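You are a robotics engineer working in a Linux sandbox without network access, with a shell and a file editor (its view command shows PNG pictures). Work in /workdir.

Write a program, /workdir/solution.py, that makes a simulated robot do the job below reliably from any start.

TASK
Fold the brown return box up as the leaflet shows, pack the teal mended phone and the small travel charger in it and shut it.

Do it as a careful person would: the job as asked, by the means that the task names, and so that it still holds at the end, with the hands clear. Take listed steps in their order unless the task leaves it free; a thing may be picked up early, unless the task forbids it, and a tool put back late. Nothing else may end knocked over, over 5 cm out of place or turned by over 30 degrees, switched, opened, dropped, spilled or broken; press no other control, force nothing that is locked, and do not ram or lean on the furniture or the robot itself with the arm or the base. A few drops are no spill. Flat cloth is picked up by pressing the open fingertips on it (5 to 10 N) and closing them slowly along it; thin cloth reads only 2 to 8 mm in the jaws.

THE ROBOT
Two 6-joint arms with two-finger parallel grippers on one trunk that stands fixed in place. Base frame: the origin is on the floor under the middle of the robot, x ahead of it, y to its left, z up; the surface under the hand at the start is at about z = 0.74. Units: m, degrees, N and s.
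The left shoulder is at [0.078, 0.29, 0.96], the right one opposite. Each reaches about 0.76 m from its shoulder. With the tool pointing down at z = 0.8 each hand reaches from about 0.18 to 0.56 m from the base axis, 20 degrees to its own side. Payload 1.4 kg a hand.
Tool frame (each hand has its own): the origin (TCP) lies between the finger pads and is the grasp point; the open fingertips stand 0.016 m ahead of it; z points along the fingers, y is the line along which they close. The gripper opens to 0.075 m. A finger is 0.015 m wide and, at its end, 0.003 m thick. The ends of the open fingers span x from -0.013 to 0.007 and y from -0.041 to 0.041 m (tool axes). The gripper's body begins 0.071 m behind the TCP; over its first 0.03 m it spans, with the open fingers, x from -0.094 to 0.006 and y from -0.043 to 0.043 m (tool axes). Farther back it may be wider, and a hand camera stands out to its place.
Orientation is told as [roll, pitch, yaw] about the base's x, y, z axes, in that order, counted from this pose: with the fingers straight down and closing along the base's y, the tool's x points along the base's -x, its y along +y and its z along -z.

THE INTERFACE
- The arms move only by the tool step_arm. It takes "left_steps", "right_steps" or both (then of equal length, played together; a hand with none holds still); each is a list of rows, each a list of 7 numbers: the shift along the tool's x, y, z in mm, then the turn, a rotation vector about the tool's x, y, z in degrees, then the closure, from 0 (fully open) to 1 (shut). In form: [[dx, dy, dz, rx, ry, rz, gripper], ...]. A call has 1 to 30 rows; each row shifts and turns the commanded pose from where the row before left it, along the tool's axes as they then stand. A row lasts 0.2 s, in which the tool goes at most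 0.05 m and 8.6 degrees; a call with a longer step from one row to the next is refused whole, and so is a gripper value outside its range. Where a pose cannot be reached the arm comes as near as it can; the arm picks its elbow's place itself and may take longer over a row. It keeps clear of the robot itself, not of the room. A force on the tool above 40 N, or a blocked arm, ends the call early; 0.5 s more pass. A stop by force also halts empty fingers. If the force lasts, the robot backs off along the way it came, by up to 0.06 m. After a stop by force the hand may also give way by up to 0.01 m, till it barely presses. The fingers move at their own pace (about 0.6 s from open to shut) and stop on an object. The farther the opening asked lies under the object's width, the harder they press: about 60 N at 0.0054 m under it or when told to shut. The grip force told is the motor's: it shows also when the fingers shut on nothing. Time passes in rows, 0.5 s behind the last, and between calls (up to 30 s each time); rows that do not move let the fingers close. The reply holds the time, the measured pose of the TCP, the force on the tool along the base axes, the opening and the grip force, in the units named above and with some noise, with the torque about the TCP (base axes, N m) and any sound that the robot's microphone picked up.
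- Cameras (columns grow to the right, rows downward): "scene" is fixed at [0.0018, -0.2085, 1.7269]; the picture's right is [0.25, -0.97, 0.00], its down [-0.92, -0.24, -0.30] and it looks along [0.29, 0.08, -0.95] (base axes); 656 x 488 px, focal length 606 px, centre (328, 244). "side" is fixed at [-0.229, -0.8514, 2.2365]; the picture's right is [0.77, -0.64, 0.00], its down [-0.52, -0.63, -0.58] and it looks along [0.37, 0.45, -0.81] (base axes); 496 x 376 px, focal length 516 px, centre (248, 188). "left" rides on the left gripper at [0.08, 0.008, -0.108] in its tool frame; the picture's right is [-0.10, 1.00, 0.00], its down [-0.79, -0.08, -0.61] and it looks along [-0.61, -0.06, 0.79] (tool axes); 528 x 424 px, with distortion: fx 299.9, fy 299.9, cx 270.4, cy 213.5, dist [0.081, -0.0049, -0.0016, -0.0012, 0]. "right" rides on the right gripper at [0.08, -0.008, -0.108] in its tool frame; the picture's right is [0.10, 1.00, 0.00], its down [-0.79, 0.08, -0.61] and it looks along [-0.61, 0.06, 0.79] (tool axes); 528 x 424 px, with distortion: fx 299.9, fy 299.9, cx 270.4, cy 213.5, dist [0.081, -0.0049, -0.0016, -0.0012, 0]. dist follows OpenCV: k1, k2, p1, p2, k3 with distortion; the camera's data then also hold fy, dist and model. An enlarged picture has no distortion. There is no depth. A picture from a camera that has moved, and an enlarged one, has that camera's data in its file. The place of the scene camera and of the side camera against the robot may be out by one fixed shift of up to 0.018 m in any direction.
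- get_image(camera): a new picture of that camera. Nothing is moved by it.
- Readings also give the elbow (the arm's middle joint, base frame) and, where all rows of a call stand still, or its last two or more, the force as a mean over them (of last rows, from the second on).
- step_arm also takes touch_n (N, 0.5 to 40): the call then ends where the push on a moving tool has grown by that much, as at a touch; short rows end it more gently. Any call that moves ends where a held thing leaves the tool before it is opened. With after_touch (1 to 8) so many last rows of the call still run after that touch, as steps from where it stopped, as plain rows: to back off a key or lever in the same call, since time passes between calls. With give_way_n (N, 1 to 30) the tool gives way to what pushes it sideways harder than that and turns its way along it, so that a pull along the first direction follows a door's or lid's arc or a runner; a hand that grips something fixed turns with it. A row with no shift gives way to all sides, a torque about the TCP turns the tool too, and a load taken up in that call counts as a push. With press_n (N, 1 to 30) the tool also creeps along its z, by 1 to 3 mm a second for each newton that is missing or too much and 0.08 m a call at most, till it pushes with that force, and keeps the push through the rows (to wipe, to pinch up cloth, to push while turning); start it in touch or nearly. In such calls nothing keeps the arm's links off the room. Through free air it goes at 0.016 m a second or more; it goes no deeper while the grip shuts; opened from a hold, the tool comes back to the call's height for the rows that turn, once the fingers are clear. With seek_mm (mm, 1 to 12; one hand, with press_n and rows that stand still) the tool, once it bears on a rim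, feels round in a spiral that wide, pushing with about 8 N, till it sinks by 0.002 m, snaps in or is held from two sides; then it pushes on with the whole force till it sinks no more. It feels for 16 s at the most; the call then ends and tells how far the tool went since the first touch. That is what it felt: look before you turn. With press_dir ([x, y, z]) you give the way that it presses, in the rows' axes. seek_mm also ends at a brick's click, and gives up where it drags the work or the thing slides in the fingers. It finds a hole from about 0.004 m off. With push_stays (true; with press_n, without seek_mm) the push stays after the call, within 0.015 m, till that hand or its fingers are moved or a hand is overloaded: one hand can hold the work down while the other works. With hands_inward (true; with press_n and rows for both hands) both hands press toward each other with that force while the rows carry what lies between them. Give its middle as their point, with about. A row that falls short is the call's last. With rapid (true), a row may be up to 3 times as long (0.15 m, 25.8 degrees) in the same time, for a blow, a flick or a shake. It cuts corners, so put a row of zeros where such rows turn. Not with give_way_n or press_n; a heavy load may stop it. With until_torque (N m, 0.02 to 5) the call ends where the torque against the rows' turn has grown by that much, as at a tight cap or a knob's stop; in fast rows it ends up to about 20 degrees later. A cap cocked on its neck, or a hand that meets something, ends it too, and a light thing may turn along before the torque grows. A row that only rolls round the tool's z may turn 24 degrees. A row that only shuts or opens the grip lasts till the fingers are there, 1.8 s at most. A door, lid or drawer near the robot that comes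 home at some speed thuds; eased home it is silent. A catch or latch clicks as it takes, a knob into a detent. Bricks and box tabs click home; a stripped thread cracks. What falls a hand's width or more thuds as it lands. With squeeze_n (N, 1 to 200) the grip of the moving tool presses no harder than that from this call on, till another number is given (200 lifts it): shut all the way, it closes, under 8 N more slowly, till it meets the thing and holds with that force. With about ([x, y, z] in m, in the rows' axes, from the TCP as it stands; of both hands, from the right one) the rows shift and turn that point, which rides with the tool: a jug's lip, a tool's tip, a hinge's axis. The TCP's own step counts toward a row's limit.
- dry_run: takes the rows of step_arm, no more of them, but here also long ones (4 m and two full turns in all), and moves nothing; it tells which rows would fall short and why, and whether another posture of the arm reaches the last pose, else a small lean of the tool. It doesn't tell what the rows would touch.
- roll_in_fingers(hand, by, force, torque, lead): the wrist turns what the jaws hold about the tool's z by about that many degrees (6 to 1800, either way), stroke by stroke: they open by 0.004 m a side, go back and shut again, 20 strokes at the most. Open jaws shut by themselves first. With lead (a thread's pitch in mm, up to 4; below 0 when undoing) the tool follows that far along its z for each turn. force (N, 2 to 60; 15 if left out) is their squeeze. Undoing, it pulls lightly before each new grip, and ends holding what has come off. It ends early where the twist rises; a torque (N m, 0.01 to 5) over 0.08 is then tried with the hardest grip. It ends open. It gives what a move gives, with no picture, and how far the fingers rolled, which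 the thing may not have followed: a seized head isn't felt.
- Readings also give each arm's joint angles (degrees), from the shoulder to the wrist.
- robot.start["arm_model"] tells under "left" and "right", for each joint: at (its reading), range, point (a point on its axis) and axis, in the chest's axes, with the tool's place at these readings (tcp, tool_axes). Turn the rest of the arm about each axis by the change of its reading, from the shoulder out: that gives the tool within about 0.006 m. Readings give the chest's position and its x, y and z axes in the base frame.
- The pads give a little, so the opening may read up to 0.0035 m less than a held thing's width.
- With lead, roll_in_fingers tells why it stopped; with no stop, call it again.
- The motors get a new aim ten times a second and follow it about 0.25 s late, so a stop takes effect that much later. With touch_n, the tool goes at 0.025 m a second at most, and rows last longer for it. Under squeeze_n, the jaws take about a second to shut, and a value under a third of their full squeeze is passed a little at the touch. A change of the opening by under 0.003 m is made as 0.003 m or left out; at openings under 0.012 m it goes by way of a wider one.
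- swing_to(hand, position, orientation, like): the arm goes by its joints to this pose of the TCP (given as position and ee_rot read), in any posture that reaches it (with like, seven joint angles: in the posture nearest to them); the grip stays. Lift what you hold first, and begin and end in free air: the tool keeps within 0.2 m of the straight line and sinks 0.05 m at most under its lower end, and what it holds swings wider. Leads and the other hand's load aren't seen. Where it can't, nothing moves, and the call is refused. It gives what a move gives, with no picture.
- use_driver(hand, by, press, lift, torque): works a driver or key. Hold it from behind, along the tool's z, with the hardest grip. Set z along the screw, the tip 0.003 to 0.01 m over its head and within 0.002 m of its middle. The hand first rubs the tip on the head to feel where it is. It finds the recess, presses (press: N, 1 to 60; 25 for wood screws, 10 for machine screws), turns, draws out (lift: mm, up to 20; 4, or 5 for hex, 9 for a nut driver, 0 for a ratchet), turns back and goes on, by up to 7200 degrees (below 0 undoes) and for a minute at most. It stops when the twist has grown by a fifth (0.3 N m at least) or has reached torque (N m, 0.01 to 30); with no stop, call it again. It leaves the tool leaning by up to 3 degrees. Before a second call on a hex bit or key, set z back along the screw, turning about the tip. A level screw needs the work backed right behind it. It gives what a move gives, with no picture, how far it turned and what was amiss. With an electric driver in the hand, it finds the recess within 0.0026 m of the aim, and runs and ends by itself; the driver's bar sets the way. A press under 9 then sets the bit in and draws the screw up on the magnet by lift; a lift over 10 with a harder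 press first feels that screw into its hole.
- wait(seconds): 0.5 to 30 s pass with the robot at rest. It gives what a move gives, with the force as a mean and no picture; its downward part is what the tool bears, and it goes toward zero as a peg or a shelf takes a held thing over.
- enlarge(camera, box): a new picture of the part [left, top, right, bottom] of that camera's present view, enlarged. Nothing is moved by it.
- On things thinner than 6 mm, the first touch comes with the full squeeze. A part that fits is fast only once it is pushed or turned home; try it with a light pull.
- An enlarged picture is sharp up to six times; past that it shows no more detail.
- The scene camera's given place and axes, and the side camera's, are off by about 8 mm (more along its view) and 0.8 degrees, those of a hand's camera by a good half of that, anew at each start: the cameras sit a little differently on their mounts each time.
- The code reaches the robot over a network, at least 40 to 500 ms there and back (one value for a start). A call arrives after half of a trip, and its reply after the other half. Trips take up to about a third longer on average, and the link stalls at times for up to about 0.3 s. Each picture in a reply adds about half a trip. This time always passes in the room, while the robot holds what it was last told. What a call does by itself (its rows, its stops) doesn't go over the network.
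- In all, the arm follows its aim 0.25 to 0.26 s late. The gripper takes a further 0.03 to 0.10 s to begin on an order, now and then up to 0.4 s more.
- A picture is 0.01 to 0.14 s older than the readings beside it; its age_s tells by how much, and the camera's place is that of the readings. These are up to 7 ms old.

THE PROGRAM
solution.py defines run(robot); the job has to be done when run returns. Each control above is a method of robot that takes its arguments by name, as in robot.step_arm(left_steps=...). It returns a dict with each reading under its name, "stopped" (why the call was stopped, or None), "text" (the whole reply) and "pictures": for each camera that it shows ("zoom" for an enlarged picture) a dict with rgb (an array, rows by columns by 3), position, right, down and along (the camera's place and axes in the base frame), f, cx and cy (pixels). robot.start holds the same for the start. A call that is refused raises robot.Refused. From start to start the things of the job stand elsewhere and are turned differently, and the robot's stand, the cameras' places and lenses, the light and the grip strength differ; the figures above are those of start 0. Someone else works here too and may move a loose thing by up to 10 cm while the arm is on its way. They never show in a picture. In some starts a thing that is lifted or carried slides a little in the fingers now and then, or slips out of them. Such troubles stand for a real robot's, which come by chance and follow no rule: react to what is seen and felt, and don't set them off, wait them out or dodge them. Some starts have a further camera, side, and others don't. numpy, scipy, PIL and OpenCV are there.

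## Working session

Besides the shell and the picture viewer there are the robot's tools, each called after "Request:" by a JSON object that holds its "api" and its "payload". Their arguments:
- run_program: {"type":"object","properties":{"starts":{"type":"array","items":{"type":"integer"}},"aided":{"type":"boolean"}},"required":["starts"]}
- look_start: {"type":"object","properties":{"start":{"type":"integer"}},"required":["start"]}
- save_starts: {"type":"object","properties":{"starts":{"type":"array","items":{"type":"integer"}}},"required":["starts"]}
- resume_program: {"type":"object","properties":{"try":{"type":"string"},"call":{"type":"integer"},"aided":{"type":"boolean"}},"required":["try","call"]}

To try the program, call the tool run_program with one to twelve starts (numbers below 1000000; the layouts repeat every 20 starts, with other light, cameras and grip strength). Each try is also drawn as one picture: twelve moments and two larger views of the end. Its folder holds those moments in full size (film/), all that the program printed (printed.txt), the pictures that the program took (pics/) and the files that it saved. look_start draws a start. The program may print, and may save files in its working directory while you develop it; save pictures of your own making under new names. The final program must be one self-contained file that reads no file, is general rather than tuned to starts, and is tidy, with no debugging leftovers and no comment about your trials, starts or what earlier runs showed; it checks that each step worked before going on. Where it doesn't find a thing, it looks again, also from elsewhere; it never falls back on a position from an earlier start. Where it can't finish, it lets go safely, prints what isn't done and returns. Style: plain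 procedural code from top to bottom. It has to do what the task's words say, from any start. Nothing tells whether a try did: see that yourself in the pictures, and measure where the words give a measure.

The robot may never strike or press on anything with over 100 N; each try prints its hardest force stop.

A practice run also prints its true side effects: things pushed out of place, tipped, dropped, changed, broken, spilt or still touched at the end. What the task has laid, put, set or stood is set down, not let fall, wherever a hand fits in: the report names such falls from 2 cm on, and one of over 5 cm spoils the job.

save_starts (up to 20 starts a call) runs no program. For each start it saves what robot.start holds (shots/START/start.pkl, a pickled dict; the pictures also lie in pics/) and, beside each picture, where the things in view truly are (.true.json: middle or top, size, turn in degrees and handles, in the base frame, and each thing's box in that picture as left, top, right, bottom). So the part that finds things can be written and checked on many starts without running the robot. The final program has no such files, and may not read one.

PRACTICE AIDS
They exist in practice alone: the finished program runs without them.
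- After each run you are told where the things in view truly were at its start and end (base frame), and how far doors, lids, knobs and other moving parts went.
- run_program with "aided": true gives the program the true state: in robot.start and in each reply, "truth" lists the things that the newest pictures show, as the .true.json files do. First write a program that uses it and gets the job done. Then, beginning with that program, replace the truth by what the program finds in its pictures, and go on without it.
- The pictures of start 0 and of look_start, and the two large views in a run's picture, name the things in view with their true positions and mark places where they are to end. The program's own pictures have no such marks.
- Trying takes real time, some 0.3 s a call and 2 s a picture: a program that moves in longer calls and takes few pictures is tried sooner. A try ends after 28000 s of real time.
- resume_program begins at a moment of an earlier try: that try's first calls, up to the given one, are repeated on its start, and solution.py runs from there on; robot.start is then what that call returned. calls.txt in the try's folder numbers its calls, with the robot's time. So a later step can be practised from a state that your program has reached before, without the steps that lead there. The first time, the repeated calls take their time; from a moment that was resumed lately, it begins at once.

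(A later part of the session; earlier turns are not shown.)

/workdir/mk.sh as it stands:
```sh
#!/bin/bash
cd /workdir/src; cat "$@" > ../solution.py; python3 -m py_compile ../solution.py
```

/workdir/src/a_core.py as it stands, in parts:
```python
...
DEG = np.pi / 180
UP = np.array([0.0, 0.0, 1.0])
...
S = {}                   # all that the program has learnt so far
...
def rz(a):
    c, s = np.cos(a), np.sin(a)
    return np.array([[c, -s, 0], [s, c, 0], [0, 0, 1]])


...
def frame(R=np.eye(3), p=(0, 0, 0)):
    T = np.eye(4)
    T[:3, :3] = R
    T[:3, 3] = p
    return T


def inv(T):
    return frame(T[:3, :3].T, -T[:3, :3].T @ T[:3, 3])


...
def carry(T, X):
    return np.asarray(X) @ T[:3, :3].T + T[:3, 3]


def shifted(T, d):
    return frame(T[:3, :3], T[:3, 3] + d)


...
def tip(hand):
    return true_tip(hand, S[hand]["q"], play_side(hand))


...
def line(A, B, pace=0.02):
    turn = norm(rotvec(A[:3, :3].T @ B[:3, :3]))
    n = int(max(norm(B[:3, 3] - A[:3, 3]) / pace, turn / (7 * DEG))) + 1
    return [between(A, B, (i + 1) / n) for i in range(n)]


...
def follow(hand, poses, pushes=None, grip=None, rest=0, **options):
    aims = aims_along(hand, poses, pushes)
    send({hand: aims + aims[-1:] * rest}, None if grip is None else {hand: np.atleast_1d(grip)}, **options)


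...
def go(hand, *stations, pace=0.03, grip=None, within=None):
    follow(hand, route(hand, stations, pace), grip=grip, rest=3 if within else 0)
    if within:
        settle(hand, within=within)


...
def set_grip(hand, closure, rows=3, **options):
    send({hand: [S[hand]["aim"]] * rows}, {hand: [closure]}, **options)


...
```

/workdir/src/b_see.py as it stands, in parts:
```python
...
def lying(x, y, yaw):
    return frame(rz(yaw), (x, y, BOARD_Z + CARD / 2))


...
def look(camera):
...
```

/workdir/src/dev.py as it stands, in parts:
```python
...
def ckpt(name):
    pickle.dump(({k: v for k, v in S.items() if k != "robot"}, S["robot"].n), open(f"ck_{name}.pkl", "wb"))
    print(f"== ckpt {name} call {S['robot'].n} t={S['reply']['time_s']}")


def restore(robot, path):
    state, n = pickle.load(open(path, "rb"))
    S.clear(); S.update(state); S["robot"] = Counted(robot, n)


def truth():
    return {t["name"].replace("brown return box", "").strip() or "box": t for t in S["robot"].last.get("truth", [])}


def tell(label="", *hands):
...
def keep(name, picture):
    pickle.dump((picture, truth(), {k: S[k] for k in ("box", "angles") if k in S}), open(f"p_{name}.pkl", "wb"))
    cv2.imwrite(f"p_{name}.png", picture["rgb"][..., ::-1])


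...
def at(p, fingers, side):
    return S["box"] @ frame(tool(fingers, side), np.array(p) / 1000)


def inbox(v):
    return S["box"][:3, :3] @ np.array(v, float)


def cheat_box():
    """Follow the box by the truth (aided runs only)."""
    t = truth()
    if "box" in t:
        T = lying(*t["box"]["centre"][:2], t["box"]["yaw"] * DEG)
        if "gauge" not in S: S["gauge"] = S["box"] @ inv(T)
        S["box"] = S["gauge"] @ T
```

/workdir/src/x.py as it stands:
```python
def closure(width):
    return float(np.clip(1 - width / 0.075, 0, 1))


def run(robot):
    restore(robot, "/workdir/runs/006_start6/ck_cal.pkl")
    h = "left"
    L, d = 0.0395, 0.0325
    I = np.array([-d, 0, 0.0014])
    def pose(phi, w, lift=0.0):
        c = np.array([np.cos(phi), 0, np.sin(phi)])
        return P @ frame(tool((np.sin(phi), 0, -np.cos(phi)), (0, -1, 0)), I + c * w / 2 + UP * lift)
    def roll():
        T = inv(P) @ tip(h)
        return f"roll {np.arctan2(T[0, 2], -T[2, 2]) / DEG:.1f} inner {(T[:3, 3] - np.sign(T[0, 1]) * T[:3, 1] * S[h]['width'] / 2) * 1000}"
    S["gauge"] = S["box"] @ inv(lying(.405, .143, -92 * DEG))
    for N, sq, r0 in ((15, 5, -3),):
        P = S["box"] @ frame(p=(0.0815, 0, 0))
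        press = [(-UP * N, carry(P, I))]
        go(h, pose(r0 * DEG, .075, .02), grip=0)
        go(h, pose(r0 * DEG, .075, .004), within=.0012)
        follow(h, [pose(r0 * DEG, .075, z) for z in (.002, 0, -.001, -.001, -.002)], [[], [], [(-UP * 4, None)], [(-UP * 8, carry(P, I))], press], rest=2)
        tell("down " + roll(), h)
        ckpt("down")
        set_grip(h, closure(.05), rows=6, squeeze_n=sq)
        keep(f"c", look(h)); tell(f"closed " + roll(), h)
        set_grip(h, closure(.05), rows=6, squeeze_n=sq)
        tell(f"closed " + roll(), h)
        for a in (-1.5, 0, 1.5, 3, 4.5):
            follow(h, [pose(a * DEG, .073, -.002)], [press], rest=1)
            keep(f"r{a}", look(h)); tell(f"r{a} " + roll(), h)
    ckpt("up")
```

Request:
{"api": "resume_program", "payload": {"try": "006_start6", "call": 34, "aided": true}}

```text
start 6: the program ran to its end; ended at 86 s after 19 calls; force stops 0; side effects: return box is still touched; picture: runs/017_start6/film.png
truly, at the start (base frame, m): brown return box middle [0.405, 0.143, 0.747], turned -92.0 degrees; teal mended phone middle [0.484, -0.181, 0.754], turned -107.0 degrees; brown return box inside top [0.407, 0.143, 0.749], turned -92.0 degrees; small travel charger middle [0.29, -0.237, 0.757], turned 96.0 degrees; brown return box left front ear middle [0.327, 0.247, 0.747], turned to -0.0 degrees (shut 90.0, open 0.0); brown return box left side middle [0.409, 0.244, 0.747], turned to -0.0 degrees (shut 90.0, open 0.0); brown return box inner wall middle [0.278, 0.148, 0.747], turned to 0.0 degrees (shut 90.0, open 0.0); brown return box left back ear middle [0.489, 0.241, 0.747], turned to 0.0 degrees (shut 90.0, open 0.0); brown return box wall top middle [0.301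, 0.147, 0.747], turned to 0.0 degrees (shut 90.0, open 0.0); brown return box front wall middle [0.324, 0.146, 0.747], turned to -0.0 degrees (shut 90.0, open 0.0)
truly, at the end (base frame, m): brown return box middle [0.406, 0.144, 0.747], turned -93.0 degrees; teal mended phone middle [0.484, -0.181, 0.754], turned -107.0 degrees; brown return box inside top [0.408, 0.144, 0.749], turned -93.0 degrees; small travel charger middle [0.29, -0.237, 0.757], turned 96.0 degrees; brown return box right side middle [0.401, 0.043, 0.748], turned to 0.7 degrees (shut 90.0, open 0.0); brown return box right back ear middle [0.482, 0.04, 0.748], turned to 0.0 degrees (shut 90.0, open 0.0); brown return box right front ear middle [0.319, 0.047, 0.748], turned to 0.0 degrees (shut 90.0, open 0.0); brown return box back wall middle [0.487, 0.141, 0.747], turned to 0.0 degrees (shut 90.0, open 0.0); brown return box front wall middle [0.325, 0.148, 0.747], turned to 0.0 degrees (shut 90.0, open 0.0); brown return box wall top middle [0.302, 0.149, 0.747], turned to -0.0 degrees (shut 90.0, open 0.0); brown return box inner wall middle [0.279, 0.15, 0.747], turned to -0.0 degrees (shut 90.0, open 0.0); brown return box right lid wing middle [0.561, 0.046, 0.747], turned to 0.0 degrees (shut 90.0, open 0.0); brown return box lid middle [0.563, 0.137, 0.747], turned to -0.0 degrees (shut 90.0, open 0.0); brown return box left side middle [0.41, 0.245, 0.747], turned to -0.0 degrees (shut 90.0, open 0.0); black work board middle [0.486, -0.125, 0.743], turned -88.0 degrees; brown return box left back ear middle [0.491, 0.241, 0.747], turned to -0.0 degrees (shut 90.0, open 0.0)
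truly, parts that move: brown return box left front ear turns from 90 (shut) to 0 (open) degrees: -0 at the start, -0 to -0 on the way, -0 at the end; brown return box left side turns from 90 (shut) to 0 (open) degrees: -0 at the start, -0 to -0 on the way, -0 at the end; brown return box inner wall turns from 90 (shut) to 0 (open) degrees: 0 at the start, 0 to 0 on the way, -0 at the end; brown return box left back ear turns from 90 (shut) to 0 (open) degrees: 0 at the start, 0 to 0 on the way, -0 at the end; brown return box wall top turns from 90 (shut) to 0 (open) degrees: 0 at the start, 0 to 0 on the way, -0 at the end; brown return box front wall turns from 90 (shut) to 0 (open) degrees: -0 at the start, -0 to -0 on the way, 0 at the end; brown return box right side turns from 90 (shut) to 0 (open) degrees: 0 at the start, 0 to 5.9 on the way, 0.7 at the end; brown return box right back ear turns from 90 (shut) to 0 (open) degrees: 0 at the start, 0 to 0 on the way, 0 at the end
down roll -2.2 inner [-31.9   1.6  -1.9] ltip [87.   1.5 -3.4] w 74.8 g 0.1 F [-0.8  0.9 18.9] box [0.405, 0.143, 0.747] -92.0 tilt 0 |  
== ckpt down call 40 t=70.3
closed roll -2.3 inner [-26.7   2.1  -1.8] ltip [87.6  1.9 -3.1] w 65.7 g 4.2 F [ 0.9 -0.4 20.2] box [0.405, 0.143, 0.747] -92.0 tilt 0 |  
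closed roll -2.1 inner [-24.1   2.2  -1.6] ltip [88.6  2.  -2.8] w 62.6 g 5.9 F [ 1.  -0.7 15.9] box [0.405, 0.143, 0.747] -92.0 tilt 0 |  
r-1.5 roll -0.5 inner [-23.4   2.5  -1. ] ltip [89.2  2.4 -1.2] w 62.3 g 4.0 F [ 2.2 -1.6 13.4] box [0.405, 0.143, 0.747] -92.0 tilt 0 | right side 3 
r0 roll 1.0 inner [-21.4   2.7  -0.8] ltip [89.5  2.6 -0.3] w 58.9 g 4.7 F [ 0.7 -1.8 13.6] box [0.406, 0.144, 0.747] -92.0 tilt 0 | right side 4 
r1.5 roll 2.4 inner [-21.2   2.7  -0.9] ltip [89.6  2.5  0.3] w 58.7 g 3.0 F [ 1.9 -1.7 14. ] box [0.406, 0.144, 0.747] -93.0 tilt 0 | right side 6 
r3 roll 3.5 inner [-20.9   2.5  -0.8] ltip [85.9  2.4  0.7] w 50.8 g 0.1 F [ 0.4 -0.4 10.7] box [0.406, 0.144, 0.747] -93.0 tilt 0 |  
r4.5 roll 4.9 inner [-20.9   3.   -0.8] ltip [85.8  2.9  1.4] w 50.7 g 0.1 F [ 3.3 -0.9 12.5] box [0.406, 0.144, 0.747] -93.0 tilt 0 |  
== ckpt up call 53 t=85.7
```

```bash
cd /workdir; python3 - <<'EOF'
s=open('src/x.py').read()
i=s.index('    for N, sq, r0')
s=s[:i]+'''    for N, sq, r0, step in ((15, 5, -3, 4), (20, 8, -4, 4), (20, 3, -4, 4), (25, 12, -4, 7)):
        P = S["box"] @ frame(p=(0.0815, 0, 0))
        press = [(-UP * N, carry(P, I))]
        go(h, pose(r0 * DEG, .075, .02), grip=0)
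        go(h, pose(r0 * DEG, .075, .004), within=.0012)
        follow(h, [pose(r0 * DEG, .075, z) for z in (.002, 0, -.001, -.001, -.002)], [[], [], [(-UP * 4, None)], [(-UP * 8, carry(P, I))], press], rest=2)
        set_grip(h, closure(.045), rows=4, squeeze_n=sq)
        tell(f"closed " + roll(), h)
        if S["reply"][h + "_grasp_force"] < sq / 2:
            set_grip(h, closure(.045), rows=2, squeeze_n=sq)
            tell(f"closed " + roll(), h)
        ps = [pose(a * DEG, .073 - max(a, 0) * .0002, -.002) for a in np.arange(r0 + step, 17, step)]
        follow(h, ps, [press] * len(ps), rest=1)
        keep(f"n{sq}", look(h)); tell(f"n{sq} " + roll(), h)
        if truth()["right side"]["now"] > 5: break
        cheat_box()
        go(h, shifted(tip(h), UP * .02))
    ckpt("up")
'''
open('src/x.py','w').write(s)
EOF
./mk.sh a_core.py b_see.py dev.py e_cal.py x.py
```

```text
(no output)
```

Request:
{"api": "resume_program", "payload": {"try": "006_start6", "call": 34, "aided": true}}

```text
start 6: the program ran to its end; ended at 131 s after 40 calls; force stops 0; side effects: none; picture: runs/018_start6/film.png
truly, at the start (base frame, m): brown return box middle [0.405, 0.143, 0.747], turned -92.0 degrees; teal mended phone middle [0.484, -0.181, 0.754], turned -107.0 degrees; brown return box inside top [0.407, 0.143, 0.749], turned -92.0 degrees; small travel charger middle [0.29, -0.237, 0.757], turned 96.0 degrees; brown return box left front ear middle [0.327, 0.247, 0.747], turned to -0.0 degrees (shut 90.0, open 0.0); brown return box left side middle [0.409, 0.244, 0.747], turned to -0.0 degrees (shut 90.0, open 0.0); brown return box inner wall middle [0.278, 0.148, 0.747], turned to 0.0 degrees (shut 90.0, open 0.0); brown return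 box left back ear middle [0.489, 0.241, 0.747], turned to 0.0 degrees (shut 90.0, open 0.0); brown return box wall top middle [0.301, 0.147, 0.747], turned to 0.0 degrees (shut 90.0, open 0.0); brown return box front wall middle [0.324, 0.146, 0.747], turned to -0.0 degrees (shut 90.0, open 0.0)
truly, at the end (base frame, m): brown return box middle [0.406, 0.142, 0.747], turned -92.0 degrees; teal mended phone middle [0.484, -0.181, 0.754], turned -107.0 degrees; brown return box inside top [0.408, 0.142, 0.749], turned -92.0 degrees; small travel charger middle [0.29, -0.237, 0.757], turned 96.0 degrees; brown return box right side middle [0.402, 0.041, 0.748], turned to 1.7 degrees (shut 90.0, open 0.0); brown return box right back ear middle [0.482, 0.038, 0.748], turned to 0.0 degrees (shut 90.0, open 0.0); brown return box right front ear middle [0.32, 0.045, 0.748], turned to 0.0 degrees (shut 90.0, open 0.0); brown return box back wall middle [0.488, 0.138, 0.747], turned to 0.0 degrees (shut 90.0, open 0.0); brown return box front wall middle [0.325, 0.145, 0.748], turned to 0.0 degrees (shut 90.0, open 0.0); brown return box wall top middle [0.302, 0.146, 0.748], turned to -0.0 degrees (shut 90.0, open 0.0); brown return box inner wall middle [0.28, 0.147, 0.748], turned to 0.0 degrees (shut 90.0, open 0.0); brown return box right lid wing middle [0.562, 0.044, 0.747], turned to 0.0 degrees (shut 90.0, open 0.0); brown return box lid middle [0.563, 0.135, 0.747], turned to -0.0 degrees (shut 90.0, open 0.0); brown return box left side middle [0.411, 0.243, 0.747], turned to -0.0 degrees (shut 90.0, open 0.0); brown return box left back ear middle [0.491, 0.239, 0.747], turned to -0.0 degrees (shut 90.0, open 0.0); brown return box left front ear middle [0.328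, 0.246, 0.747], turned to -0.0 degrees (shut 90.0, open 0.0)
truly, parts that move: brown return box left front ear turns from 90 (shut) to 0 (open) degrees: -0 at the start, -0 to -0 on the way, -0 at the end; brown return box left side turns from 90 (shut) to 0 (open) degrees: -0 at the start, -0 to -0 on the way, -0 at the end; brown return box inner wall turns from 90 (shut) to 0 (open) degrees: 0 at the start, 0 to 0 on the way, 0 at the end; brown return box left back ear turns from 90 (shut) to 0 (open) degrees: 0 at the start, 0 to 0 on the way, -0 at the end; brown return box wall top turns from 90 (shut) to 0 (open) degrees: 0 at the start, 0 to 0 on the way, -0 at the end; brown return box front wall turns from 90 (shut) to 0 (open) degrees: -0 at the start, -0 to -0 on the way, 0 at the end; brown return box right side turns from 90 (shut) to 0 (open) degrees: 0 at the start, 0 to 1.7 on the way, 1.7 at the end; brown return box right back ear turns from 90 (shut) to 0 (open) degrees: 0 at the start, 0 to 0 on the way, 0 at the end
closed roll -1.8 inner [-22.5   2.8  -1.8] ltip [89.4  2.6 -2.7] w 60.8 g 7.6 F [ 0.   0.  18.7] box [0.405, 0.143, 0.747] -92.0 tilt 0 |  
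n5 roll 13.2 inner [-21.3   2.6  -0.4] ltip [82.4  2.5  4.8] w 45.6 g 0.0 F [ 1.5 -0.4 12.5] box [0.405, 0.143, 0.747] -92.0 tilt 0 |  
closed roll -2.5 inner [-24.4   1.   -2.2] ltip [89.   0.8 -3.6] w 63.8 g 9.9 F [-0.9  1.5 25.9] box [0.405, 0.143, 0.747] -92.0 tilt 0 |  
n8 roll 15.9 inner [-25.3   1.8  -1.1] ltip [77.8  1.7  5.1] w 44.9 g 0.0 F [ 2.2  0.1 18.3] box [0.406, 0.143, 0.747] -93.0 tilt 0 |  
closed roll -2.3 inner [-28.3  -0.1  -2.2] ltip [87.5 -0.2 -3.6] w 68.5 g 2.2 F [-0.3 -1.3 25.4] box [0.406, 0.142, 0.747] -92.0 tilt 0 |  
n3 roll 15.0 inner [-28.8   0.4  -0.9] ltip [73.9  0.3  4.8] w 44.0 g 0.1 F [ 0.   1.5 16.5] box [0.406, 0.143, 0.747] -92.0 tilt 0 | right side 1 
closed roll -2.2 inner [-29.9  -0.   -3.3] ltip [86.4 -0.1 -4.6] w 69.6 g 7.6 F [ 0.1 -0.3 27.2] box [0.406, 0.142, 0.747] -92.0 tilt 0 |  
n12 roll 9.6 inner [-30.8   0.6  -1.6] ltip [76.8  0.6  2.8] w 53.1 g 0.1 F [ 0.9  2.3 24.7] box [0.406, 0.142, 0.747] -92.0 tilt 0 | right side 2 
== ckpt up call 74 t=131.0
```

```bash
cd /workdir; python3 - <<'EOF'
s=open('src/x.py').read()
i=s.index('    for N, sq, r0')
s=s[:i]+'''    for N, sq, r0, lat in ((15, 5, -2.5, 3), (20, 9, -2.5, 3)):
        P = S["box"] @ frame(p=(0.0815, 0, 0))
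        press = [(-UP * N + inbox((-lat, 0, 0)), carry(P, I))]
        go(h, pose(r0 * DEG, .075, .02), grip=0)
        go(h, pose(r0 * DEG, .075, .004), within=.0012)
        follow(h, [pose(r0 * DEG, .075, z) for z in (.002, 0, -.001, -.001, -.002)], [[], [], [(-UP * 4, None)], [(-UP * 8, carry(P, I))], press], rest=2)
        set_grip(h, closure(.045), rows=6, squeeze_n=sq)
        tell(f"closed " + roll(), h)
        for a in np.r_[np.arange(r0 + .5, 3, .5), 4, 5, 6, 8, 10, 13, 16]:
            follow(h, [pose(a * DEG, .073 - max(a, 0) * .0002, -.002)], [press])
            T = inv(P) @ tip(h)
            print(f"  {a} {roll()} outer {(T[:3, 3] + np.sign(T[0, 1]) * T[:3, 1] * S[h]['width'] / 2) * 1000} g {S['reply'][h + '_grasp_force']} F {S['reply'][h + '_wrist_force']}")
            if S[h]["width"] < .047: break
        keep(f"n{sq}", look(h)); tell(f"n{sq} " + roll(), h)
        if truth()["right side"]["now"] > 5: break
        cheat_box()
        go(h, shifted(tip(h), UP * .02))
    ckpt("up")
'''
open('src/x.py','w').write(s)
EOF
./mk.sh a_core.py b_see.py dev.py e_cal.py x.py
```

```text
(no output)
```

Request:
{"api": "resume_program", "payload": {"try": "006_start6", "call": 34, "aided": true}}

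```text
start 6: the program ran to its end; ended at 109 s after 35 calls; force stops 0; side effects: none; picture: runs/019_start6/film.png
truly, at the start (base frame, m): brown return box middle [0.405, 0.143, 0.747], turned -92.0 degrees; teal mended phone middle [0.484, -0.181, 0.754], turned -107.0 degrees; brown return box inside top [0.407, 0.143, 0.749], turned -92.0 degrees; small travel charger middle [0.29, -0.237, 0.757], turned 96.0 degrees; brown return box left front ear middle [0.327, 0.247, 0.747], turned to -0.0 degrees (shut 90.0, open 0.0); brown return box left side middle [0.409, 0.244, 0.747], turned to -0.0 degrees (shut 90.0, open 0.0); brown return box inner wall middle [0.278, 0.148, 0.747], turned to 0.0 degrees (shut 90.0, open 0.0); brown return box left back ear middle [0.489, 0.241, 0.747], turned to 0.0 degrees (shut 90.0, open 0.0); brown return box wall top middle [0.301, 0.147, 0.747], turned to 0.0 degrees (shut 90.0, open 0.0); brown return box front wall middle [0.324, 0.146, 0.747], turned to -0.0 degrees (shut 90.0, open 0.0)
truly, at the end (base frame, m): brown return box middle [0.408, 0.149, 0.747], turned -93.0 degrees; teal mended phone middle [0.484, -0.181, 0.754], turned -107.0 degrees; brown return box inside top [0.409, 0.149, 0.749], turned -93.0 degrees; small travel charger middle [0.29, -0.237, 0.757], turned 96.0 degrees; brown return box right side middle [0.402, 0.048, 0.748], turned to 0.8 degrees (shut 90.0, open 0.0); brown return box right front ear middle [0.32, 0.052, 0.748], turned to 0.0 degrees (shut 90.0, open 0.0); brown return box right back ear middle [0.483, 0.044, 0.748], turned to 0.0 degrees (shut 90.0, open 0.0); brown return box front wall middle [0.326, 0.153, 0.748], turned to 0.1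 degrees (shut 90.0, open 0.0); brown return box back wall middle [0.489, 0.145, 0.747], turned to 0.0 degrees (shut 90.0, open 0.0); brown return box wall top middle [0.304, 0.154, 0.748], turned to -0.0 degrees (shut 90.0, open 0.0); brown return box inner wall middle [0.281, 0.155, 0.748], turned to 0.0 degrees (shut 90.0, open 0.0); brown return box right lid wing middle [0.563, 0.05, 0.748], turned to 0.0 degrees (shut 90.0, open 0.0); brown return box lid middle [0.565, 0.141, 0.747], turned to -0.0 degrees (shut 90.0, open 0.0); brown return box left side middle [0.413, 0.25, 0.747], turned to -0.0 degrees (shut 90.0, open 0.0); brown return box left front ear middle [0.33, 0.254, 0.747], turned to -0.0 degrees (shut 90.0, open 0.0); brown return box left back ear middle [0.493, 0.245, 0.747], turned to 0.0 degrees (shut 90.0, open 0.0)
truly, parts that move: brown return box left front ear turns from 90 (shut) to 0 (open) degrees: -0 at the start, -0 to -0 on the way, -0 at the end; brown return box left side turns from 90 (shut) to 0 (open) degrees: -0 at the start, -0 to -0 on the way, -0 at the end; brown return box inner wall turns from 90 (shut) to 0 (open) degrees: 0 at the start, 0 to 0 on the way, 0 at the end; brown return box left back ear turns from 90 (shut) to 0 (open) degrees: 0 at the start, 0 to 0 on the way, 0 at the end; brown return box wall top turns from 90 (shut) to 0 (open) degrees: 0 at the start, 0 to 0 on the way, -0 at the end; brown return box front wall turns from 90 (shut) to 0 (open) degrees: -0 at the start, -0 to 0.1 on the way, 0.1 at the end; brown return box right side turns from 90 (shut) to 0 (open) degrees: 0 at the start, 0 to 5.7 on the way, 0.8 at the end; brown return box right back ear turns from 90 (shut) to 0 (open)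 degrees: 0 at the start, 0 to 0 on the way, 0 at the end
closed roll -2.6 inner [-30.3  -0.4  -1.9] ltip [85.1 -0.6 -3.4] w 67.8 g 4.8 F [ 0.3 -2.9 17.3] box [0.405, 0.144, 0.747] -92.0 tilt 0 |  
  -2.0 roll -2.2 inner [-29.8  -0.3  -1. ] outer [37.8 -0.9 -3.6] g 3.9 F [3.1, -3.5, 13.6]
  -1.5 roll -1.9 inner [-29.8   0.2  -1. ] outer [37.6 -0.  -3.2] g 3.5 F [0.8, -2.9, 11.6]
  -1.0 roll -1.0 inner [-29.2   0.1  -1.1] outer [37.2  0.  -2.2] g 9.1 F [1.7, -4.4, 13.7]
  -0.5 roll -0.2 inner [-27.5   0.2  -0.7] outer [36.6  0.1 -0.9] g 2.9 F [-1.9, -2.4, 8.3]
  0.0 roll 0.2 inner [-25.7   0.1  -0.8] outer [35.3  0.  -0.6] g 6.2 F [1.1, -3.5, 14.5]
  0.5 roll 0.6 inner [-25.7   0.3  -0.9] outer [35.1  0.2 -0.3] g 4.8 F [2.1, -4.0, 12.9]
  1.0 roll 1.0 inner [-25.9   0.3  -0.9] outer [34.9  0.2  0.3] g 4.7 F [1.4, -4.0, 13.6]
  1.5 roll 1.7 inner [-25.9   0.4  -1. ] outer [34.9  0.3  0.9] g 3.3 F [1.2, -3.9, 14.9]
  2.0 roll 1.5 inner [-24.8   0.2  -1.2] outer [21.7  0.  -0. ] g 0.1 F [-2.7, -0.5, 11.1]
n5 roll 1.5 inner [-24.8   0.2  -1.2] ltip [80.   0.1 -0.6] w 46.6 g 0.1 F [-2.7 -0.5 11.1] box [0.406, 0.146, 0.747] -93.0 tilt 0 |  
closed roll -2.4 inner [-32.4  -1.3  -2.6] ltip [84.4 -1.4 -4. ] w 70.6 g 7.6 F [ 0.7 -2.3 21.5] box [0.406, 0.146, 0.747] -93.0 tilt 0 |  
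  -2.0 roll -2.2 inner [-32.3  -0.4  -1.5] outer [38.1 -0.4 -4.2] g 7.3 F [1.0, -1.6, 16.9]
  -1.5 roll -2.0 inner [-31.8  -0.7  -1.6] outer [38.3 -0.8 -4. ] g 5.4 F [1.5, -4.3, 18.7]
  -1.0 roll -1.3 inner [-30.1   0.   -1.2] outer [37.6 -0.1 -2.8] g 8.8 F [-1.0, -1.8, 17.7]
  -0.5 roll -0.6 inner [-29.6  -0.3  -1.4] outer [37.5 -0.4 -2.1] g 5.2 F [1.9, -4.1, 17.7]
  0.0 roll 0.3 inner [-27.4   0.   -1.4] outer [36.2 -0.1 -1. ] g 7.7 F [0.4, -3.9, 14.8]
  0.5 roll 0.4 inner [-27.3   0.1  -1.3] outer [36.   0.  -0.9] g 7.0 F [-0.7, -2.2, 13.9]
  1.0 roll 1.9 inner [-25.2   0.2  -1.6] outer [34.8  0.1  0.4] g 5.7 F [0.3, -3.5, 19.3]
  1.5 roll 0.3 inner [-24.2  -0.   -2.4] outer [22.  -0.3 -2.2] g 0.1 F [0.2, -1.0, 23.2]
n9 roll 0.3 inner [-24.2  -0.   -2.4] ltip [80.4 -0.2 -2.3] w 46.2 g 0.1 F [ 0.2 -1.  23.2] box [0.408, 0.149, 0.747] -93.0 tilt 0 |  
== ckpt up call 69 t=109.4
```

```bash
cd /workdir; sed -i 's/for N, sq, r0, lat in .*/for N, sq, r0, lat in ((28, 15, -2.5, 6), (28, 25, -2.5, 8)):/; s/for a in np.r_\[np.arange(r0 + .5, 3, .5), 4, 5, 6, 8, 10, 13, 16\]/for a in (-1.5, -.5, .5, 1.5, 2.5, 4, 6, 8, 10, 13, 16)/' src/x.py; ./mk.sh a_core.py b_see.py dev.py e_cal.py x.py
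```

```text
(no output)
```

Request:
{"api": "resume_program", "payload": {"try": "006_start6", "call": 34, "aided": true}}

```text
start 6: the program crashed; ended at 96 s after 23 calls; force stops 1, the hardest at 40 N; side effects: return box is still touched; picture: runs/020_start6/film.png
truly, at the start (base frame, m): brown return box middle [0.405, 0.143, 0.747], turned -92.0 degrees; teal mended phone middle [0.484, -0.181, 0.754], turned -107.0 degrees; brown return box inside top [0.407, 0.143, 0.749], turned -92.0 degrees; small travel charger middle [0.29, -0.237, 0.757], turned 96.0 degrees; brown return box left front ear middle [0.327, 0.247, 0.747], turned to -0.0 degrees (shut 90.0, open 0.0); brown return box left side middle [0.409, 0.244, 0.747], turned to -0.0 degrees (shut 90.0, open 0.0); brown return box inner wall middle [0.278, 0.148, 0.747], turned to 0.0 degrees (shut 90.0, open 0.0); brown return box left back ear middle [0.489, 0.241, 0.747], turned to 0.0 degrees (shut 90.0, open 0.0); brown return box wall top middle [0.301, 0.147, 0.747], turned to 0.0 degrees (shut 90.0, open 0.0); brown return box front wall middle [0.324, 0.146, 0.747], turned to -0.0 degrees (shut 90.0, open 0.0)
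truly, at the end (base frame, m): brown return box middle [0.407, 0.151, 0.747], turned -92.0 degrees; teal mended phone middle [0.484, -0.181, 0.754], turned -107.0 degrees; brown return box inside top [0.408, 0.151, 0.749], turned -92.0 degrees; small travel charger middle [0.29, -0.237, 0.757], turned 96.0 degrees; brown return box right side middle [0.402, 0.05, 0.747], turned to 0.1 degrees (shut 90.0, open 0.0); brown return box right back ear middle [0.483, 0.047, 0.748], turned to 0.3 degrees (shut 90.0, open 0.0); brown return box right front ear middle [0.32, 0.054, 0.748], turned to 0.1 degrees (shut 90.0, open 0.0); brown return box back wall middle [0.488, 0.147, 0.747], turned to 0.0 degrees (shut 90.0, open 0.0); brown return box front wall middle [0.326, 0.154, 0.747], turned to 0.1 degrees (shut 90.0, open 0.0); brown return box wall top middle [0.303, 0.155, 0.748], turned to -0.0 degrees (shut 90.0, open 0.0); brown return box right lid wing middle [0.562, 0.053, 0.747], turned to 0.0 degrees (shut 90.0, open 0.0); brown return box inner wall middle [0.28, 0.156, 0.748], turned to -0.0 degrees (shut 90.0, open 0.0); brown return box lid middle [0.564, 0.144, 0.747], turned to -0.0 degrees (shut 90.0, open 0.0); brown return box left side middle [0.411, 0.252, 0.747], turned to -0.0 degrees (shut 90.0, open 0.0); black work board middle [0.486, -0.125, 0.743], turned -88.0 degrees; brown return box left back ear middle [0.492, 0.248, 0.747], turned to -0.0 degrees (shut 90.0, open 0.0)
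truly, parts that move: brown return box left front ear turns from 90 (shut) to 0 (open) degrees: -0 at the start, -0 to -0 on the way, -0 at the end; brown return box left side turns from 90 (shut) to 0 (open) degrees: -0 at the start, -0 to -0 on the way, -0 at the end; brown return box inner wall turns from 90 (shut) to 0 (open) degrees: 0 at the start, 0 to 0 on the way, -0 at the end; brown return box left back ear turns from 90 (shut) to 0 (open) degrees: 0 at the start, 0 to 0 on the way, -0 at the end; brown return box wall top turns from 90 (shut) to 0 (open) degrees: 0 at the start, 0 to 0 on the way, -0 at the end; brown return box front wall turns from 90 (shut) to 0 (open) degrees: -0 at the start, -0 to 0.1 on the way, 0.1 at the end; brown return box right side turns from 90 (shut) to 0 (open) degrees: 0 at the start, 0 to 10 on the way, 0.1 at the end; brown return box right back ear turns from 90 (shut) to 0 (open) degrees: 0 at the start, 0 to 0.3 on the way, 0.3 at the end
closed roll -3.0 inner [-34.5  -3.5  -5.9] ltip [81.5 -3.8 -7.8] w 69.0 g 12.1 F [ 0.6 -4.9 32.2] box [0.405, 0.144, 0.747] -92.0 tilt 0 |  
  -1.5 roll -2.4 inner [-33.7  -2.5  -3.4] outer [34.9 -2.9 -6.2] g 10.6 F [1.3, -4.9, 25.4]
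  -0.5 roll -1.1 inner [-32.9  -0.   -2.3] outer [35.5 -0.4 -3.7] g 9.2 F [-1.0, -5.1, 23.6]
  0.5 roll -0.3 inner [-34.1  -2.1  -3.4] outer [33.8 -2.3 -3.8] g 13.1 F [-0.6, -5.8, 23.7]
  1.5 roll 0.4 inner [-34.   -2.   -3.6] outer [33.5 -2.2 -3. ] g 10.8 F [-0.2, -6.9, 26.1]
  2.5 roll 1.4 inner [-32.5  -0.   -2.4] outer [34.6 -0.2 -0.7] g 9.3 F [-0.7, -6.2, 23.1]
  4 roll 3.3 inner [-33.2  -1.8  -3.7] outer [32.5 -2.   0.2] g 9.3 F [0.6, -6.5, 25.2]
  6 roll 4.4 inner [-32.2  -0.8  -2.9] outer [11.9 -1.2  0.5] g 0.0 F [1.7, -3.0, 24.5]
n15 roll 4.4 inner [-32.2  -0.8  -2.9] ltip [71.3 -1.  -1.2] w 44.2 g 0.0 F [ 1.7 -3.  24.5] box [0.406, 0.145, 0.747] -92.0 tilt 0 |  
Traceback (most recent call last):
  File "solution.py", line 751, in run
    set_grip(h, closure(.045), rows=6, squeeze_n=sq)
    ~~~~~~~~^^^^^^^^^^^^^^^^^^^^^^^^^^^^^^^^^^^^^^^^
  File "solution.py", line 286, in set_grip
    send({hand: [S[hand]["aim"]] * rows}, {hand: [closure]}, **options)
    ~~~~^^^^^^^^^^^^^^^^^^^^^^^^^^^^^^^^^^^^^^^^^^^^^^^^^^^^^^^^^^^^^^^
  File "solution.py", line 217, in send
    raise GiveUp(str((reply["stopped"], {k: v for k, v in reply.items() if "out of reach" in k})))
<run_path>.GiveUp: ('stopped in row 1 (left hand): the force on the tool passed its limit at 40 N (the readings are from after the stop); the commanded pose is now the measured one', {})
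```

```bash
cd /workdir; cat >> src/dev.py <<'EOF'


def closure(width):
    return float(np.clip(1 - width / 0.075, 0, 1))
EOF
cat > src/x.py <<'EOF'


def run(robot):
    restore(robot, "/workdir/runs/006_start6/ck_cal.pkl")
    h = "left"
    S["gauge"] = S["box"] @ inv(lying(.405, .143, -92 * DEG))
    for N, du, turn in ((3, 15, 0), (6, 15, 0), (12, -30, 0), (5, 0, 20), (5, 0, -20)):
        T = at((30, 0, 0), -UP, (0, -1, 0))
        go(h, shifted(T, UP * .02), grip=0)
        go(h, shifted(T, UP * .005), within=.0012)
        follow(h, [shifted(T, UP * z) for z in (.003, .001, 0)], [[], [], [(-UP * N, None)]], rest=2)
        tell("down", h)
        ps = line(T, frame(rz(turn * DEG) @ T[:3, :3], T[:3, 3] + inbox((du / 1000, 0, 0))), .004)
        follow(h, ps, [[(-UP * N, None)]] * len(ps), rest=3)
        tell(f"moved", h)
        go(h, shifted(tip(h), UP * .02))
        look(h); tell(f"N {N} du {du} turn {turn}", h)
        cheat_box()
    ckpt("drag")
EOF
./mk.sh a_core.py b_see.py dev.py e_cal.py x.py
```

```text
(no output)
```

Request:
{"api": "resume_program", "payload": {"try": "006_start6", "call": 34, "aided": true}}

```text
start 6: the program ran to its end; ended at 111 s after 43 calls; force stops 0; side effects: none; picture: runs/021_start6/film.png
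truly, at the start (base frame, m): brown return box middle [0.405, 0.143, 0.747], turned -92.0 degrees; teal mended phone middle [0.484, -0.181, 0.754], turned -107.0 degrees; brown return box inside top [0.407, 0.143, 0.749], turned -92.0 degrees; small travel charger middle [0.29, -0.237, 0.757], turned 96.0 degrees; brown return box left front ear middle [0.327, 0.247, 0.747], turned to -0.0 degrees (shut 90.0, open 0.0); brown return box left side middle [0.409, 0.244, 0.747], turned to -0.0 degrees (shut 90.0, open 0.0); brown return box inner wall middle [0.278, 0.148, 0.747], turned to 0.0 degrees (shut 90.0, open 0.0); brown return box left back ear middle [0.489, 0.241, 0.747], turned to 0.0 degrees (shut 90.0, open 0.0); brown return box wall top middle [0.301, 0.147, 0.747], turned to 0.0 degrees (shut 90.0, open 0.0); brown return box front wall middle [0.324, 0.146, 0.747], turned to -0.0 degrees (shut 90.0, open 0.0)
truly, at the end (base frame, m): brown return box middle [0.405, 0.143, 0.747], turned -92.0 degrees; teal mended phone middle [0.484, -0.181, 0.754], turned -107.0 degrees; brown return box inside top [0.407, 0.143, 0.749], turned -92.0 degrees; small travel charger middle [0.29, -0.237, 0.757], turned 96.0 degrees; brown return box right side middle [0.401, 0.042, 0.747], turned to 0.0 degrees (shut 90.0, open 0.0); brown return box back wall middle [0.486, 0.139, 0.747], turned to 0.0 degrees (shut 90.0, open 0.0); brown return box front wall middle [0.324, 0.146, 0.747], turned to 0.0 degrees (shut 90.0, open 0.0); brown return box right back ear middle [0.481, 0.039, 0.748], turned to 0.0 degrees (shut 90.0, open 0.0); brown return box wall top middle [0.301, 0.147, 0.747], turned to -0.0 degrees (shut 90.0, open 0.0); brown return box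 right front ear middle [0.319, 0.045, 0.748], turned to 0.0 degrees (shut 90.0, open 0.0); brown return box left side middle [0.409, 0.244, 0.747], turned to -0.0 degrees (shut 90.0, open 0.0); brown return box inner wall middle [0.279, 0.148, 0.748], turned to -0.0 degrees (shut 90.0, open 0.0); brown return box left back ear middle [0.49, 0.24, 0.747], turned to -0.0 degrees (shut 90.0, open 0.0); brown return box left front ear middle [0.327, 0.247, 0.747], turned to -0.0 degrees (shut 90.0, open 0.0); brown return box lid middle [0.562, 0.136, 0.747], turned to -0.0 degrees (shut 90.0, open 0.0); brown return box right lid wing middle [0.561, 0.045, 0.747], turned to 0.0 degrees (shut 90.0, open 0.0)
truly, parts that move: brown return box left front ear turns from 90 (shut) to 0 (open) degrees: -0 at the start, -0 to -0 on the way, -0 at the end; brown return box left side turns from 90 (shut) to 0 (open) degrees: -0 at the start, -0 to -0 on the way, -0 at the end; brown return box inner wall turns from 90 (shut) to 0 (open) degrees: 0 at the start, 0 to 0 on the way, -0 at the end; brown return box left back ear turns from 90 (shut) to 0 (open) degrees: 0 at the start, 0 to 0 on the way, -0 at the end; brown return box wall top turns from 90 (shut) to 0 (open) degrees: 0 at the start, 0 to 0 on the way, -0 at the end; brown return box front wall turns from 90 (shut) to 0 (open) degrees: -0 at the start, -0 to -0 on the way, 0 at the end; brown return box right side turns from 90 (shut) to 0 (open) degrees: 0 at the start, 0 to 0 on the way, 0 at the end; brown return box back wall turns from 90 (shut) to 0 (open) degrees: 0 at the start, 0 to 0 on the way, 0 at the end
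down ltip [28.7  0.4 -0.5] w 74.9 g 0.1 F [ 1.  -1.1  8.9] box [0.405, 0.143, 0.747] -92.0 tilt 0 |  
moved ltip [40.4 -1.2 -0.2] w 74.9 g 0.1 F [-1.6  2.3  2.3] box [0.405, 0.142, 0.747] -92.0 tilt 0 |  
N 3 du 15 turn 0 ltip [40.  -2.3 17.1] w 75.0 g 0.0 F [-0.5 -0.1 -0.8] box [0.405, 0.142, 0.747] -92.0 tilt 0 |  
down ltip [29.6 -1.2 -0.9] w 75.0 g 0.1 F [ 1.2  1.  11.7] box [0.405, 0.142, 0.747] -92.0 tilt 0 |  
moved ltip [31.9 -2.   0.6] w 74.6 g 0.1 F [-1.3  5.2  8.2] box [0.405, 0.142, 0.747] -92.0 tilt 0 |  
N 6 du 15 turn 0 ltip [31.  -1.3 21.2] w 75.0 g 0.1 F [-0.3 -0.3 -0.1] box [0.405, 0.141, 0.747] -92.0 tilt 0 |  
down ltip [29.  -1.  -1.3] w 75.0 g 0.0 F [ 0.4  1.3 14. ] box [0.405, 0.141, 0.747] -92.0 tilt 0 |  
moved ltip [24.7  1.1  2.1] w 74.3 g 0.0 F [-0.7 -6.  11.3] box [0.405, 0.143, 0.747] -92.0 tilt 0 |  
N 12 du -30 turn 0 ltip [25.1  1.1 17.9] w 75.0 g 0.0 F [ 0.   0.8 -1.2] box [0.405, 0.143, 0.747] -92.0 tilt 0 |  
down ltip [29.9 -1.  -0.6] w 75.0 g 0.0 F [ 0.5 -0.5  8.7] box [0.405, 0.143, 0.747] -92.0 tilt 0 |  
moved ltip [26.7  8.9  0.3] w 75.0 g 0.1 F [4.2 0.2 3.6] box [0.405, 0.143, 0.747] -92.0 tilt 0 |  
N 5 du 0 turn 20 ltip [24.6  8.5 17.7] w 75.0 g 0.0 F [-0.7  0.  -0.5] box [0.405, 0.143, 0.747] -92.0 tilt 0 |  
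down ltip [29.8 -1.2 -0.6] w 75.0 g 0.0 F [-1.   0.5  7.6] box [0.405, 0.143, 0.747] -92.0 tilt 0 |  
moved ltip [29.3  0.4 -0.3] w 75.0 g 0.1 F [-2.   1.8  6.4] box [0.405, 0.143, 0.747] -92.0 tilt 0 |  
N 5 du 0 turn -20 ltip [29.  -0.2 16.5] w 75.0 g 0.0 F [ 0.  -0.6  0.1] box [0.405, 0.143, 0.747] -92.0 tilt 0 |  
== ckpt drag call 77 t=110.6
```

```bash
cd /workdir; cat > src/x.py <<'EOF'


def run(robot):
    restore(robot, "/workdir/runs/006_start6/ck_cal.pkl")
    h = "left"
    S["gauge"] = S["box"] @ inv(lying(.405, .143, -92 * DEG))
    for N, d, g in ((5, (1, 0, 0), 0), (10, (0, -1, 0), 0), (8, (-1, 0, 0), 1)):
        T = at((30, 20, 0), -UP, (0, -1, 0))
        go(h, shifted(T, UP * .02), grip=g)
        go(h, shifted(T, UP * .005), within=.0012)
        follow(h, [shifted(T, UP * z) for z in (.003, .001, 0)], [[], [], [(-UP * N, None)]], rest=2)
        tell("down", h)
        for k in range(3):
            ps = line(S[h]["goal"], shifted(S[h]["goal"], inbox(d) * .012), .004)
            follow(h, ps, [[(-UP * N + inbox(d) * N * (.5 + .25 * k), None)]] * len(ps), rest=2)
            look(h); tell(f"  moved", h)
        follow(h, [tip(h), shifted(tip(h), UP * .02)])
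        look(h); tell(f"N {N}", h)
        cheat_box()
    # the slot
    h = "left"
    for v in (-60, -58, -56, -54, -52, -50):
        T = at((45, v + 20, 3.5), (0, -.17, -1), (1, 0, 0))
        if v == -60: go(h, shifted(T, UP * .02), grip=closure(.04))
        go(h, shifted(T, UP * .004), within=.001)
        follow(h, [shifted(T, UP * z) for z in (.002, 0, -.002)], [[], [], [(-UP * 2, None)]], rest=2)
        tell(f"slot {v}", h)
        if v == -56: keep("slot", look(h))
EOF
./mk.sh a_core.py b_see.py dev.py e_cal.py x.py
```

```text
(no output)
```

Request:
{"api": "resume_program", "payload": {"try": "006_start6", "call": 34, "aided": true}}

```text
start 6: the program ran to its end; ended at 139 s after 71 calls; force stops 0; side effects: return box is still touched; picture: runs/022_start6/film.png
truly, at the start (base frame, m): brown return box middle [0.405, 0.143, 0.747], turned -92.0 degrees; teal mended phone middle [0.484, -0.181, 0.754], turned -107.0 degrees; brown return box inside top [0.407, 0.143, 0.749], turned -92.0 degrees; small travel charger middle [0.29, -0.237, 0.757], turned 96.0 degrees; brown return box left front ear middle [0.327, 0.247, 0.747], turned to -0.0 degrees (shut 90.0, open 0.0); brown return box left side middle [0.409, 0.244, 0.747], turned to -0.0 degrees (shut 90.0, open 0.0); brown return box inner wall middle [0.278, 0.148, 0.747], turned to 0.0 degrees (shut 90.0, open 0.0); brown return box left back ear middle [0.489, 0.241, 0.747], turned to 0.0 degrees (shut 90.0, open 0.0); brown return box wall top middle [0.301, 0.147, 0.747], turned to 0.0 degrees (shut 90.0, open 0.0); brown return box front wall middle [0.324, 0.146, 0.747], turned to -0.0 degrees (shut 90.0, open 0.0)
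truly, at the end (base frame, m): brown return box middle [0.396, 0.142, 0.747], turned -93.0 degrees; teal mended phone middle [0.484, -0.181, 0.754], turned -107.0 degrees; brown return box inside top [0.397, 0.142, 0.749], turned -93.0 degrees; small travel charger middle [0.29, -0.237, 0.757], turned 96.0 degrees; brown return box right side middle [0.391, 0.041, 0.747], turned to 0.0 degrees (shut 90.0, open 0.0); brown return box front wall middle [0.315, 0.146, 0.747], turned to 0.0 degrees (shut 90.0, open 0.0); brown return box right front ear middle [0.309, 0.045, 0.747], turned to 0.0 degrees (shut 90.0, open 0.0); brown return box wall top middle [0.292, 0.147, 0.747], turned to 0.0 degrees (shut 90.0, open 0.0); brown return box inner wall middle [0.269, 0.148, 0.747], turned to 0.0 degrees (shut 90.0, open 0.0); brown return box back wall middle [0.477, 0.139, 0.747], turned to -0.0 degrees (shut 90.0, open 0.0); brown return box right back ear middle [0.471, 0.038, 0.748], turned to 0.1 degrees (shut 90.0, open 0.0); brown return box left side middle [0.401, 0.243, 0.747], turned to -0.0 degrees (shut 90.0, open 0.0); brown return box left front ear middle [0.318, 0.247, 0.747], turned to 0.0 degrees (shut 90.0, open 0.0); brown return box left back ear middle [0.481, 0.239, 0.747], turned to 0.0 degrees (shut 90.0, open 0.0); brown return box lid middle [0.553, 0.135, 0.747], turned to 0.0 degrees (shut 90.0, open 0.0); brown return box right lid wing middle [0.551, 0.044, 0.747], turned to 0.0 degrees (shut 90.0, open 0.0)
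truly, parts that move: brown return box left front ear turns from 90 (shut) to 0 (open) degrees: -0 at the start, -0 to -0 on the way, 0 at the end; brown return box left side turns from 90 (shut) to 0 (open) degrees: -0 at the start, -0 to -0 on the way, -0 at the end; brown return box inner wall turns from 90 (shut) to 0 (open) degrees: 0 at the start, 0 to 0 on the way, 0 at the end; brown return box left back ear turns from 90 (shut) to 0 (open) degrees: 0 at the start, 0 to 0 on the way, 0 at the end; brown return box wall top turns from 90 (shut) to 0 (open) degrees: 0 at the start, 0 to 0 on the way, 0 at the end; brown return box front wall turns from 90 (shut) to 0 (open) degrees: -0 at the start, -0 to -0 on the way, 0 at the end; brown return box back wall turns from 90 (shut) to 0 (open) degrees: 0 at the start, 0 to 0 on the way, -0 at the end; brown return box right side turns from 90 (shut) to 0 (open) degrees: 0 at the start, 0 to 0 on the way, 0 at the end
down ltip [28.  18.5 -0.4] w 75.0 g 0.1 F [1.  0.2 8.4] box [0.405, 0.143, 0.747] -92.0 tilt 0 |  
  moved ltip [42.3 19.8 -0.5] w 74.9 g 0.1 F [-2.1  3.5  5. ] box [0.405, 0.141, 0.747] -92.0 tilt 0 |  
  moved ltip [55.1 18.9 -0.4] w 75.0 g 0.0 F [-2.   4.1  4.5] box [0.405, 0.139, 0.747] -92.0 tilt 0 |  
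  moved ltip [74.3 19.8  0. ] w 75.0 g 0.1 F [-2.2  3.7  3.8] box [0.405, 0.134, 0.747] -92.0 tilt 0 |  
N 5 ltip [74.2 21.7 18. ] w 75.0 g 0.0 F [ 0.  -0.8 -0.5] box [0.405, 0.134, 0.747] -92.0 tilt 0 |  
down ltip [30.3 18.5 -1.5] w 75.0 g 0.1 F [ 1.9 -1.8 14.6] box [0.405, 0.134, 0.747] -92.0 tilt 0 |  
  moved ltip [28.1  5.4 -0.2] w 75.0 g 0.1 F [ 6.5 -0.8  9.6] box [0.404, 0.134, 0.747] -92.0 tilt 0 |  
  moved ltip [ 27.3 -22.    0. ] w 75.0 g 0.1 F [ 7.1 -1.2  9.7] box [0.399, 0.134, 0.747] -92.0 tilt 0 |  
  moved ltip [ 24.8 -51.5   0.9] w 75.0 g 0.1 F [ 6.2 -0.3  9.4] box [0.395, 0.135, 0.747] -92.0 tilt 0 |  
N 10 ltip [ 24.5 -49.2  19.7] w 75.0 g 0.2 F [ 0.  -0.5 -1.4] box [0.395, 0.135, 0.747] -92.0 tilt 0 |  
down ltip [27.1 18.8 -1.1] w 0.0 g 39.7 F [ 0.7  0.  14.9] box [0.395, 0.135, 0.747] -92.0 tilt 0 |  
  moved ltip [19.3 19.2 -0.5] w 0.0 g 39.2 F [ 1.9 -5.4  6.2] box [0.395, 0.136, 0.747] -93.0 tilt 0 |  
  moved ltip [-4.6 19.5 -0.2] w 0.0 g 39.2 F [ 2.3 -4.8  6.3] box [0.396, 0.14, 0.747] -93.0 tilt 0 |  
  moved ltip [-23.5  18.8  -0. ] w 0.0 g 39.1 F [ 2.4 -6.2  7.8] box [0.396, 0.142, 0.747] -93.0 tilt 0 |  
N 8 ltip [-22.8  18.4  20.3] w 0.0 g 39.2 F [ 1.   0.2 -0.8] box [0.396, 0.142, 0.747] -93.0 tilt 0 |  
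slot -60 ltip [ 44.7 -39.    2.6] w 39.8 g 0.0 F [-1.   0.   5.7] box [0.396, 0.142, 0.747] -93.0 tilt 0 |  
slot -58 ltip [ 45.1 -37.7   2.9] w 39.9 g 0.0 F [-0.8  0.7  4.2] box [0.396, 0.142, 0.747] -93.0 tilt 0 |  
slot -56 ltip [ 43.3 -37.1   3. ] w 39.9 g 0.0 F [-0.3  0.6  8.5] box [0.396, 0.142, 0.747] -93.0 tilt 0 |  
slot -54 ltip [ 44.  -34.6   2.8] w 39.9 g 0.1 F [-0.6  1.4  6.6] box [0.396, 0.142, 0.747] -93.0 tilt 0 |  
slot -52 ltip [ 45.3 -30.1   3.1] w 39.9 g 0.0 F [-0.1  0.2  4.6] box [0.396, 0.142, 0.747] -93.0 tilt 0 |  
slot -50 ltip [ 45.3 -27.9   2.5] w 39.9 g 0.1 F [-1.6  0.2  4.5] box [0.396, 0.142, 0.747] -93.0 tilt 0 |
```

```bash
cd /workdir; cat > src/x.py <<'EOF'


def run(robot):
    restore(robot, "/workdir/runs/006_start6/ck_cal.pkl")
    h = "left"
    S["gauge"] = S["box"] @ inv(lying(.405, .143, -92 * DEG))
    w = .05
    def pose(u, v, z, t=8 * DEG):
        c = np.array([0, np.cos(t), np.sin(t)])
        return at(np.array([u, v, z]) + c * (w * 500 + 1.2), (0, np.sin(t), -np.cos(t)), (1, 0, 0))
    def low():
        T = inv(S["box"]) @ tip(h)
        return (T[:3, 3] - np.sign(T[1, 1]) * T[:3, 1] * (w / 2 + .0012)) * 1000
    go(h, pose(45, -50, 25), grip=closure(w))
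    go(h, pose(45, -50, 5), within=.001)
    follow(h, [pose(45, -50, z) for z in (3, 1, -1)], rest=2)
    print("down", low())
    for v in np.arange(-51, -64, -1.5):
        follow(h, [pose(45, v, -1.5)])
        print(v, low(), S["reply"][h + "_wrist_force"])
    keep("slot", look(h)); tell("in", h)
    ckpt("in")
    c = carry(S["box"], (0, .04, 0))
    T = pose(45, -57, -3.5)
    for a0, a1 in ((0, -20), (-20, -50), (-50, -20)):
        ps = [frame(p=c) @ frame(rz(a * DEG)) @ frame(p=-c) @ T for a in np.linspace(a0, a1, 11)]
        follow(h, ps, rest=2)
        keep(f"a{a0}", look(h)); tell(f"turn {a1}", h)
EOF
./mk.sh a_core.py b_see.py dev.py e_cal.py x.py
```

```text
(no output)
```

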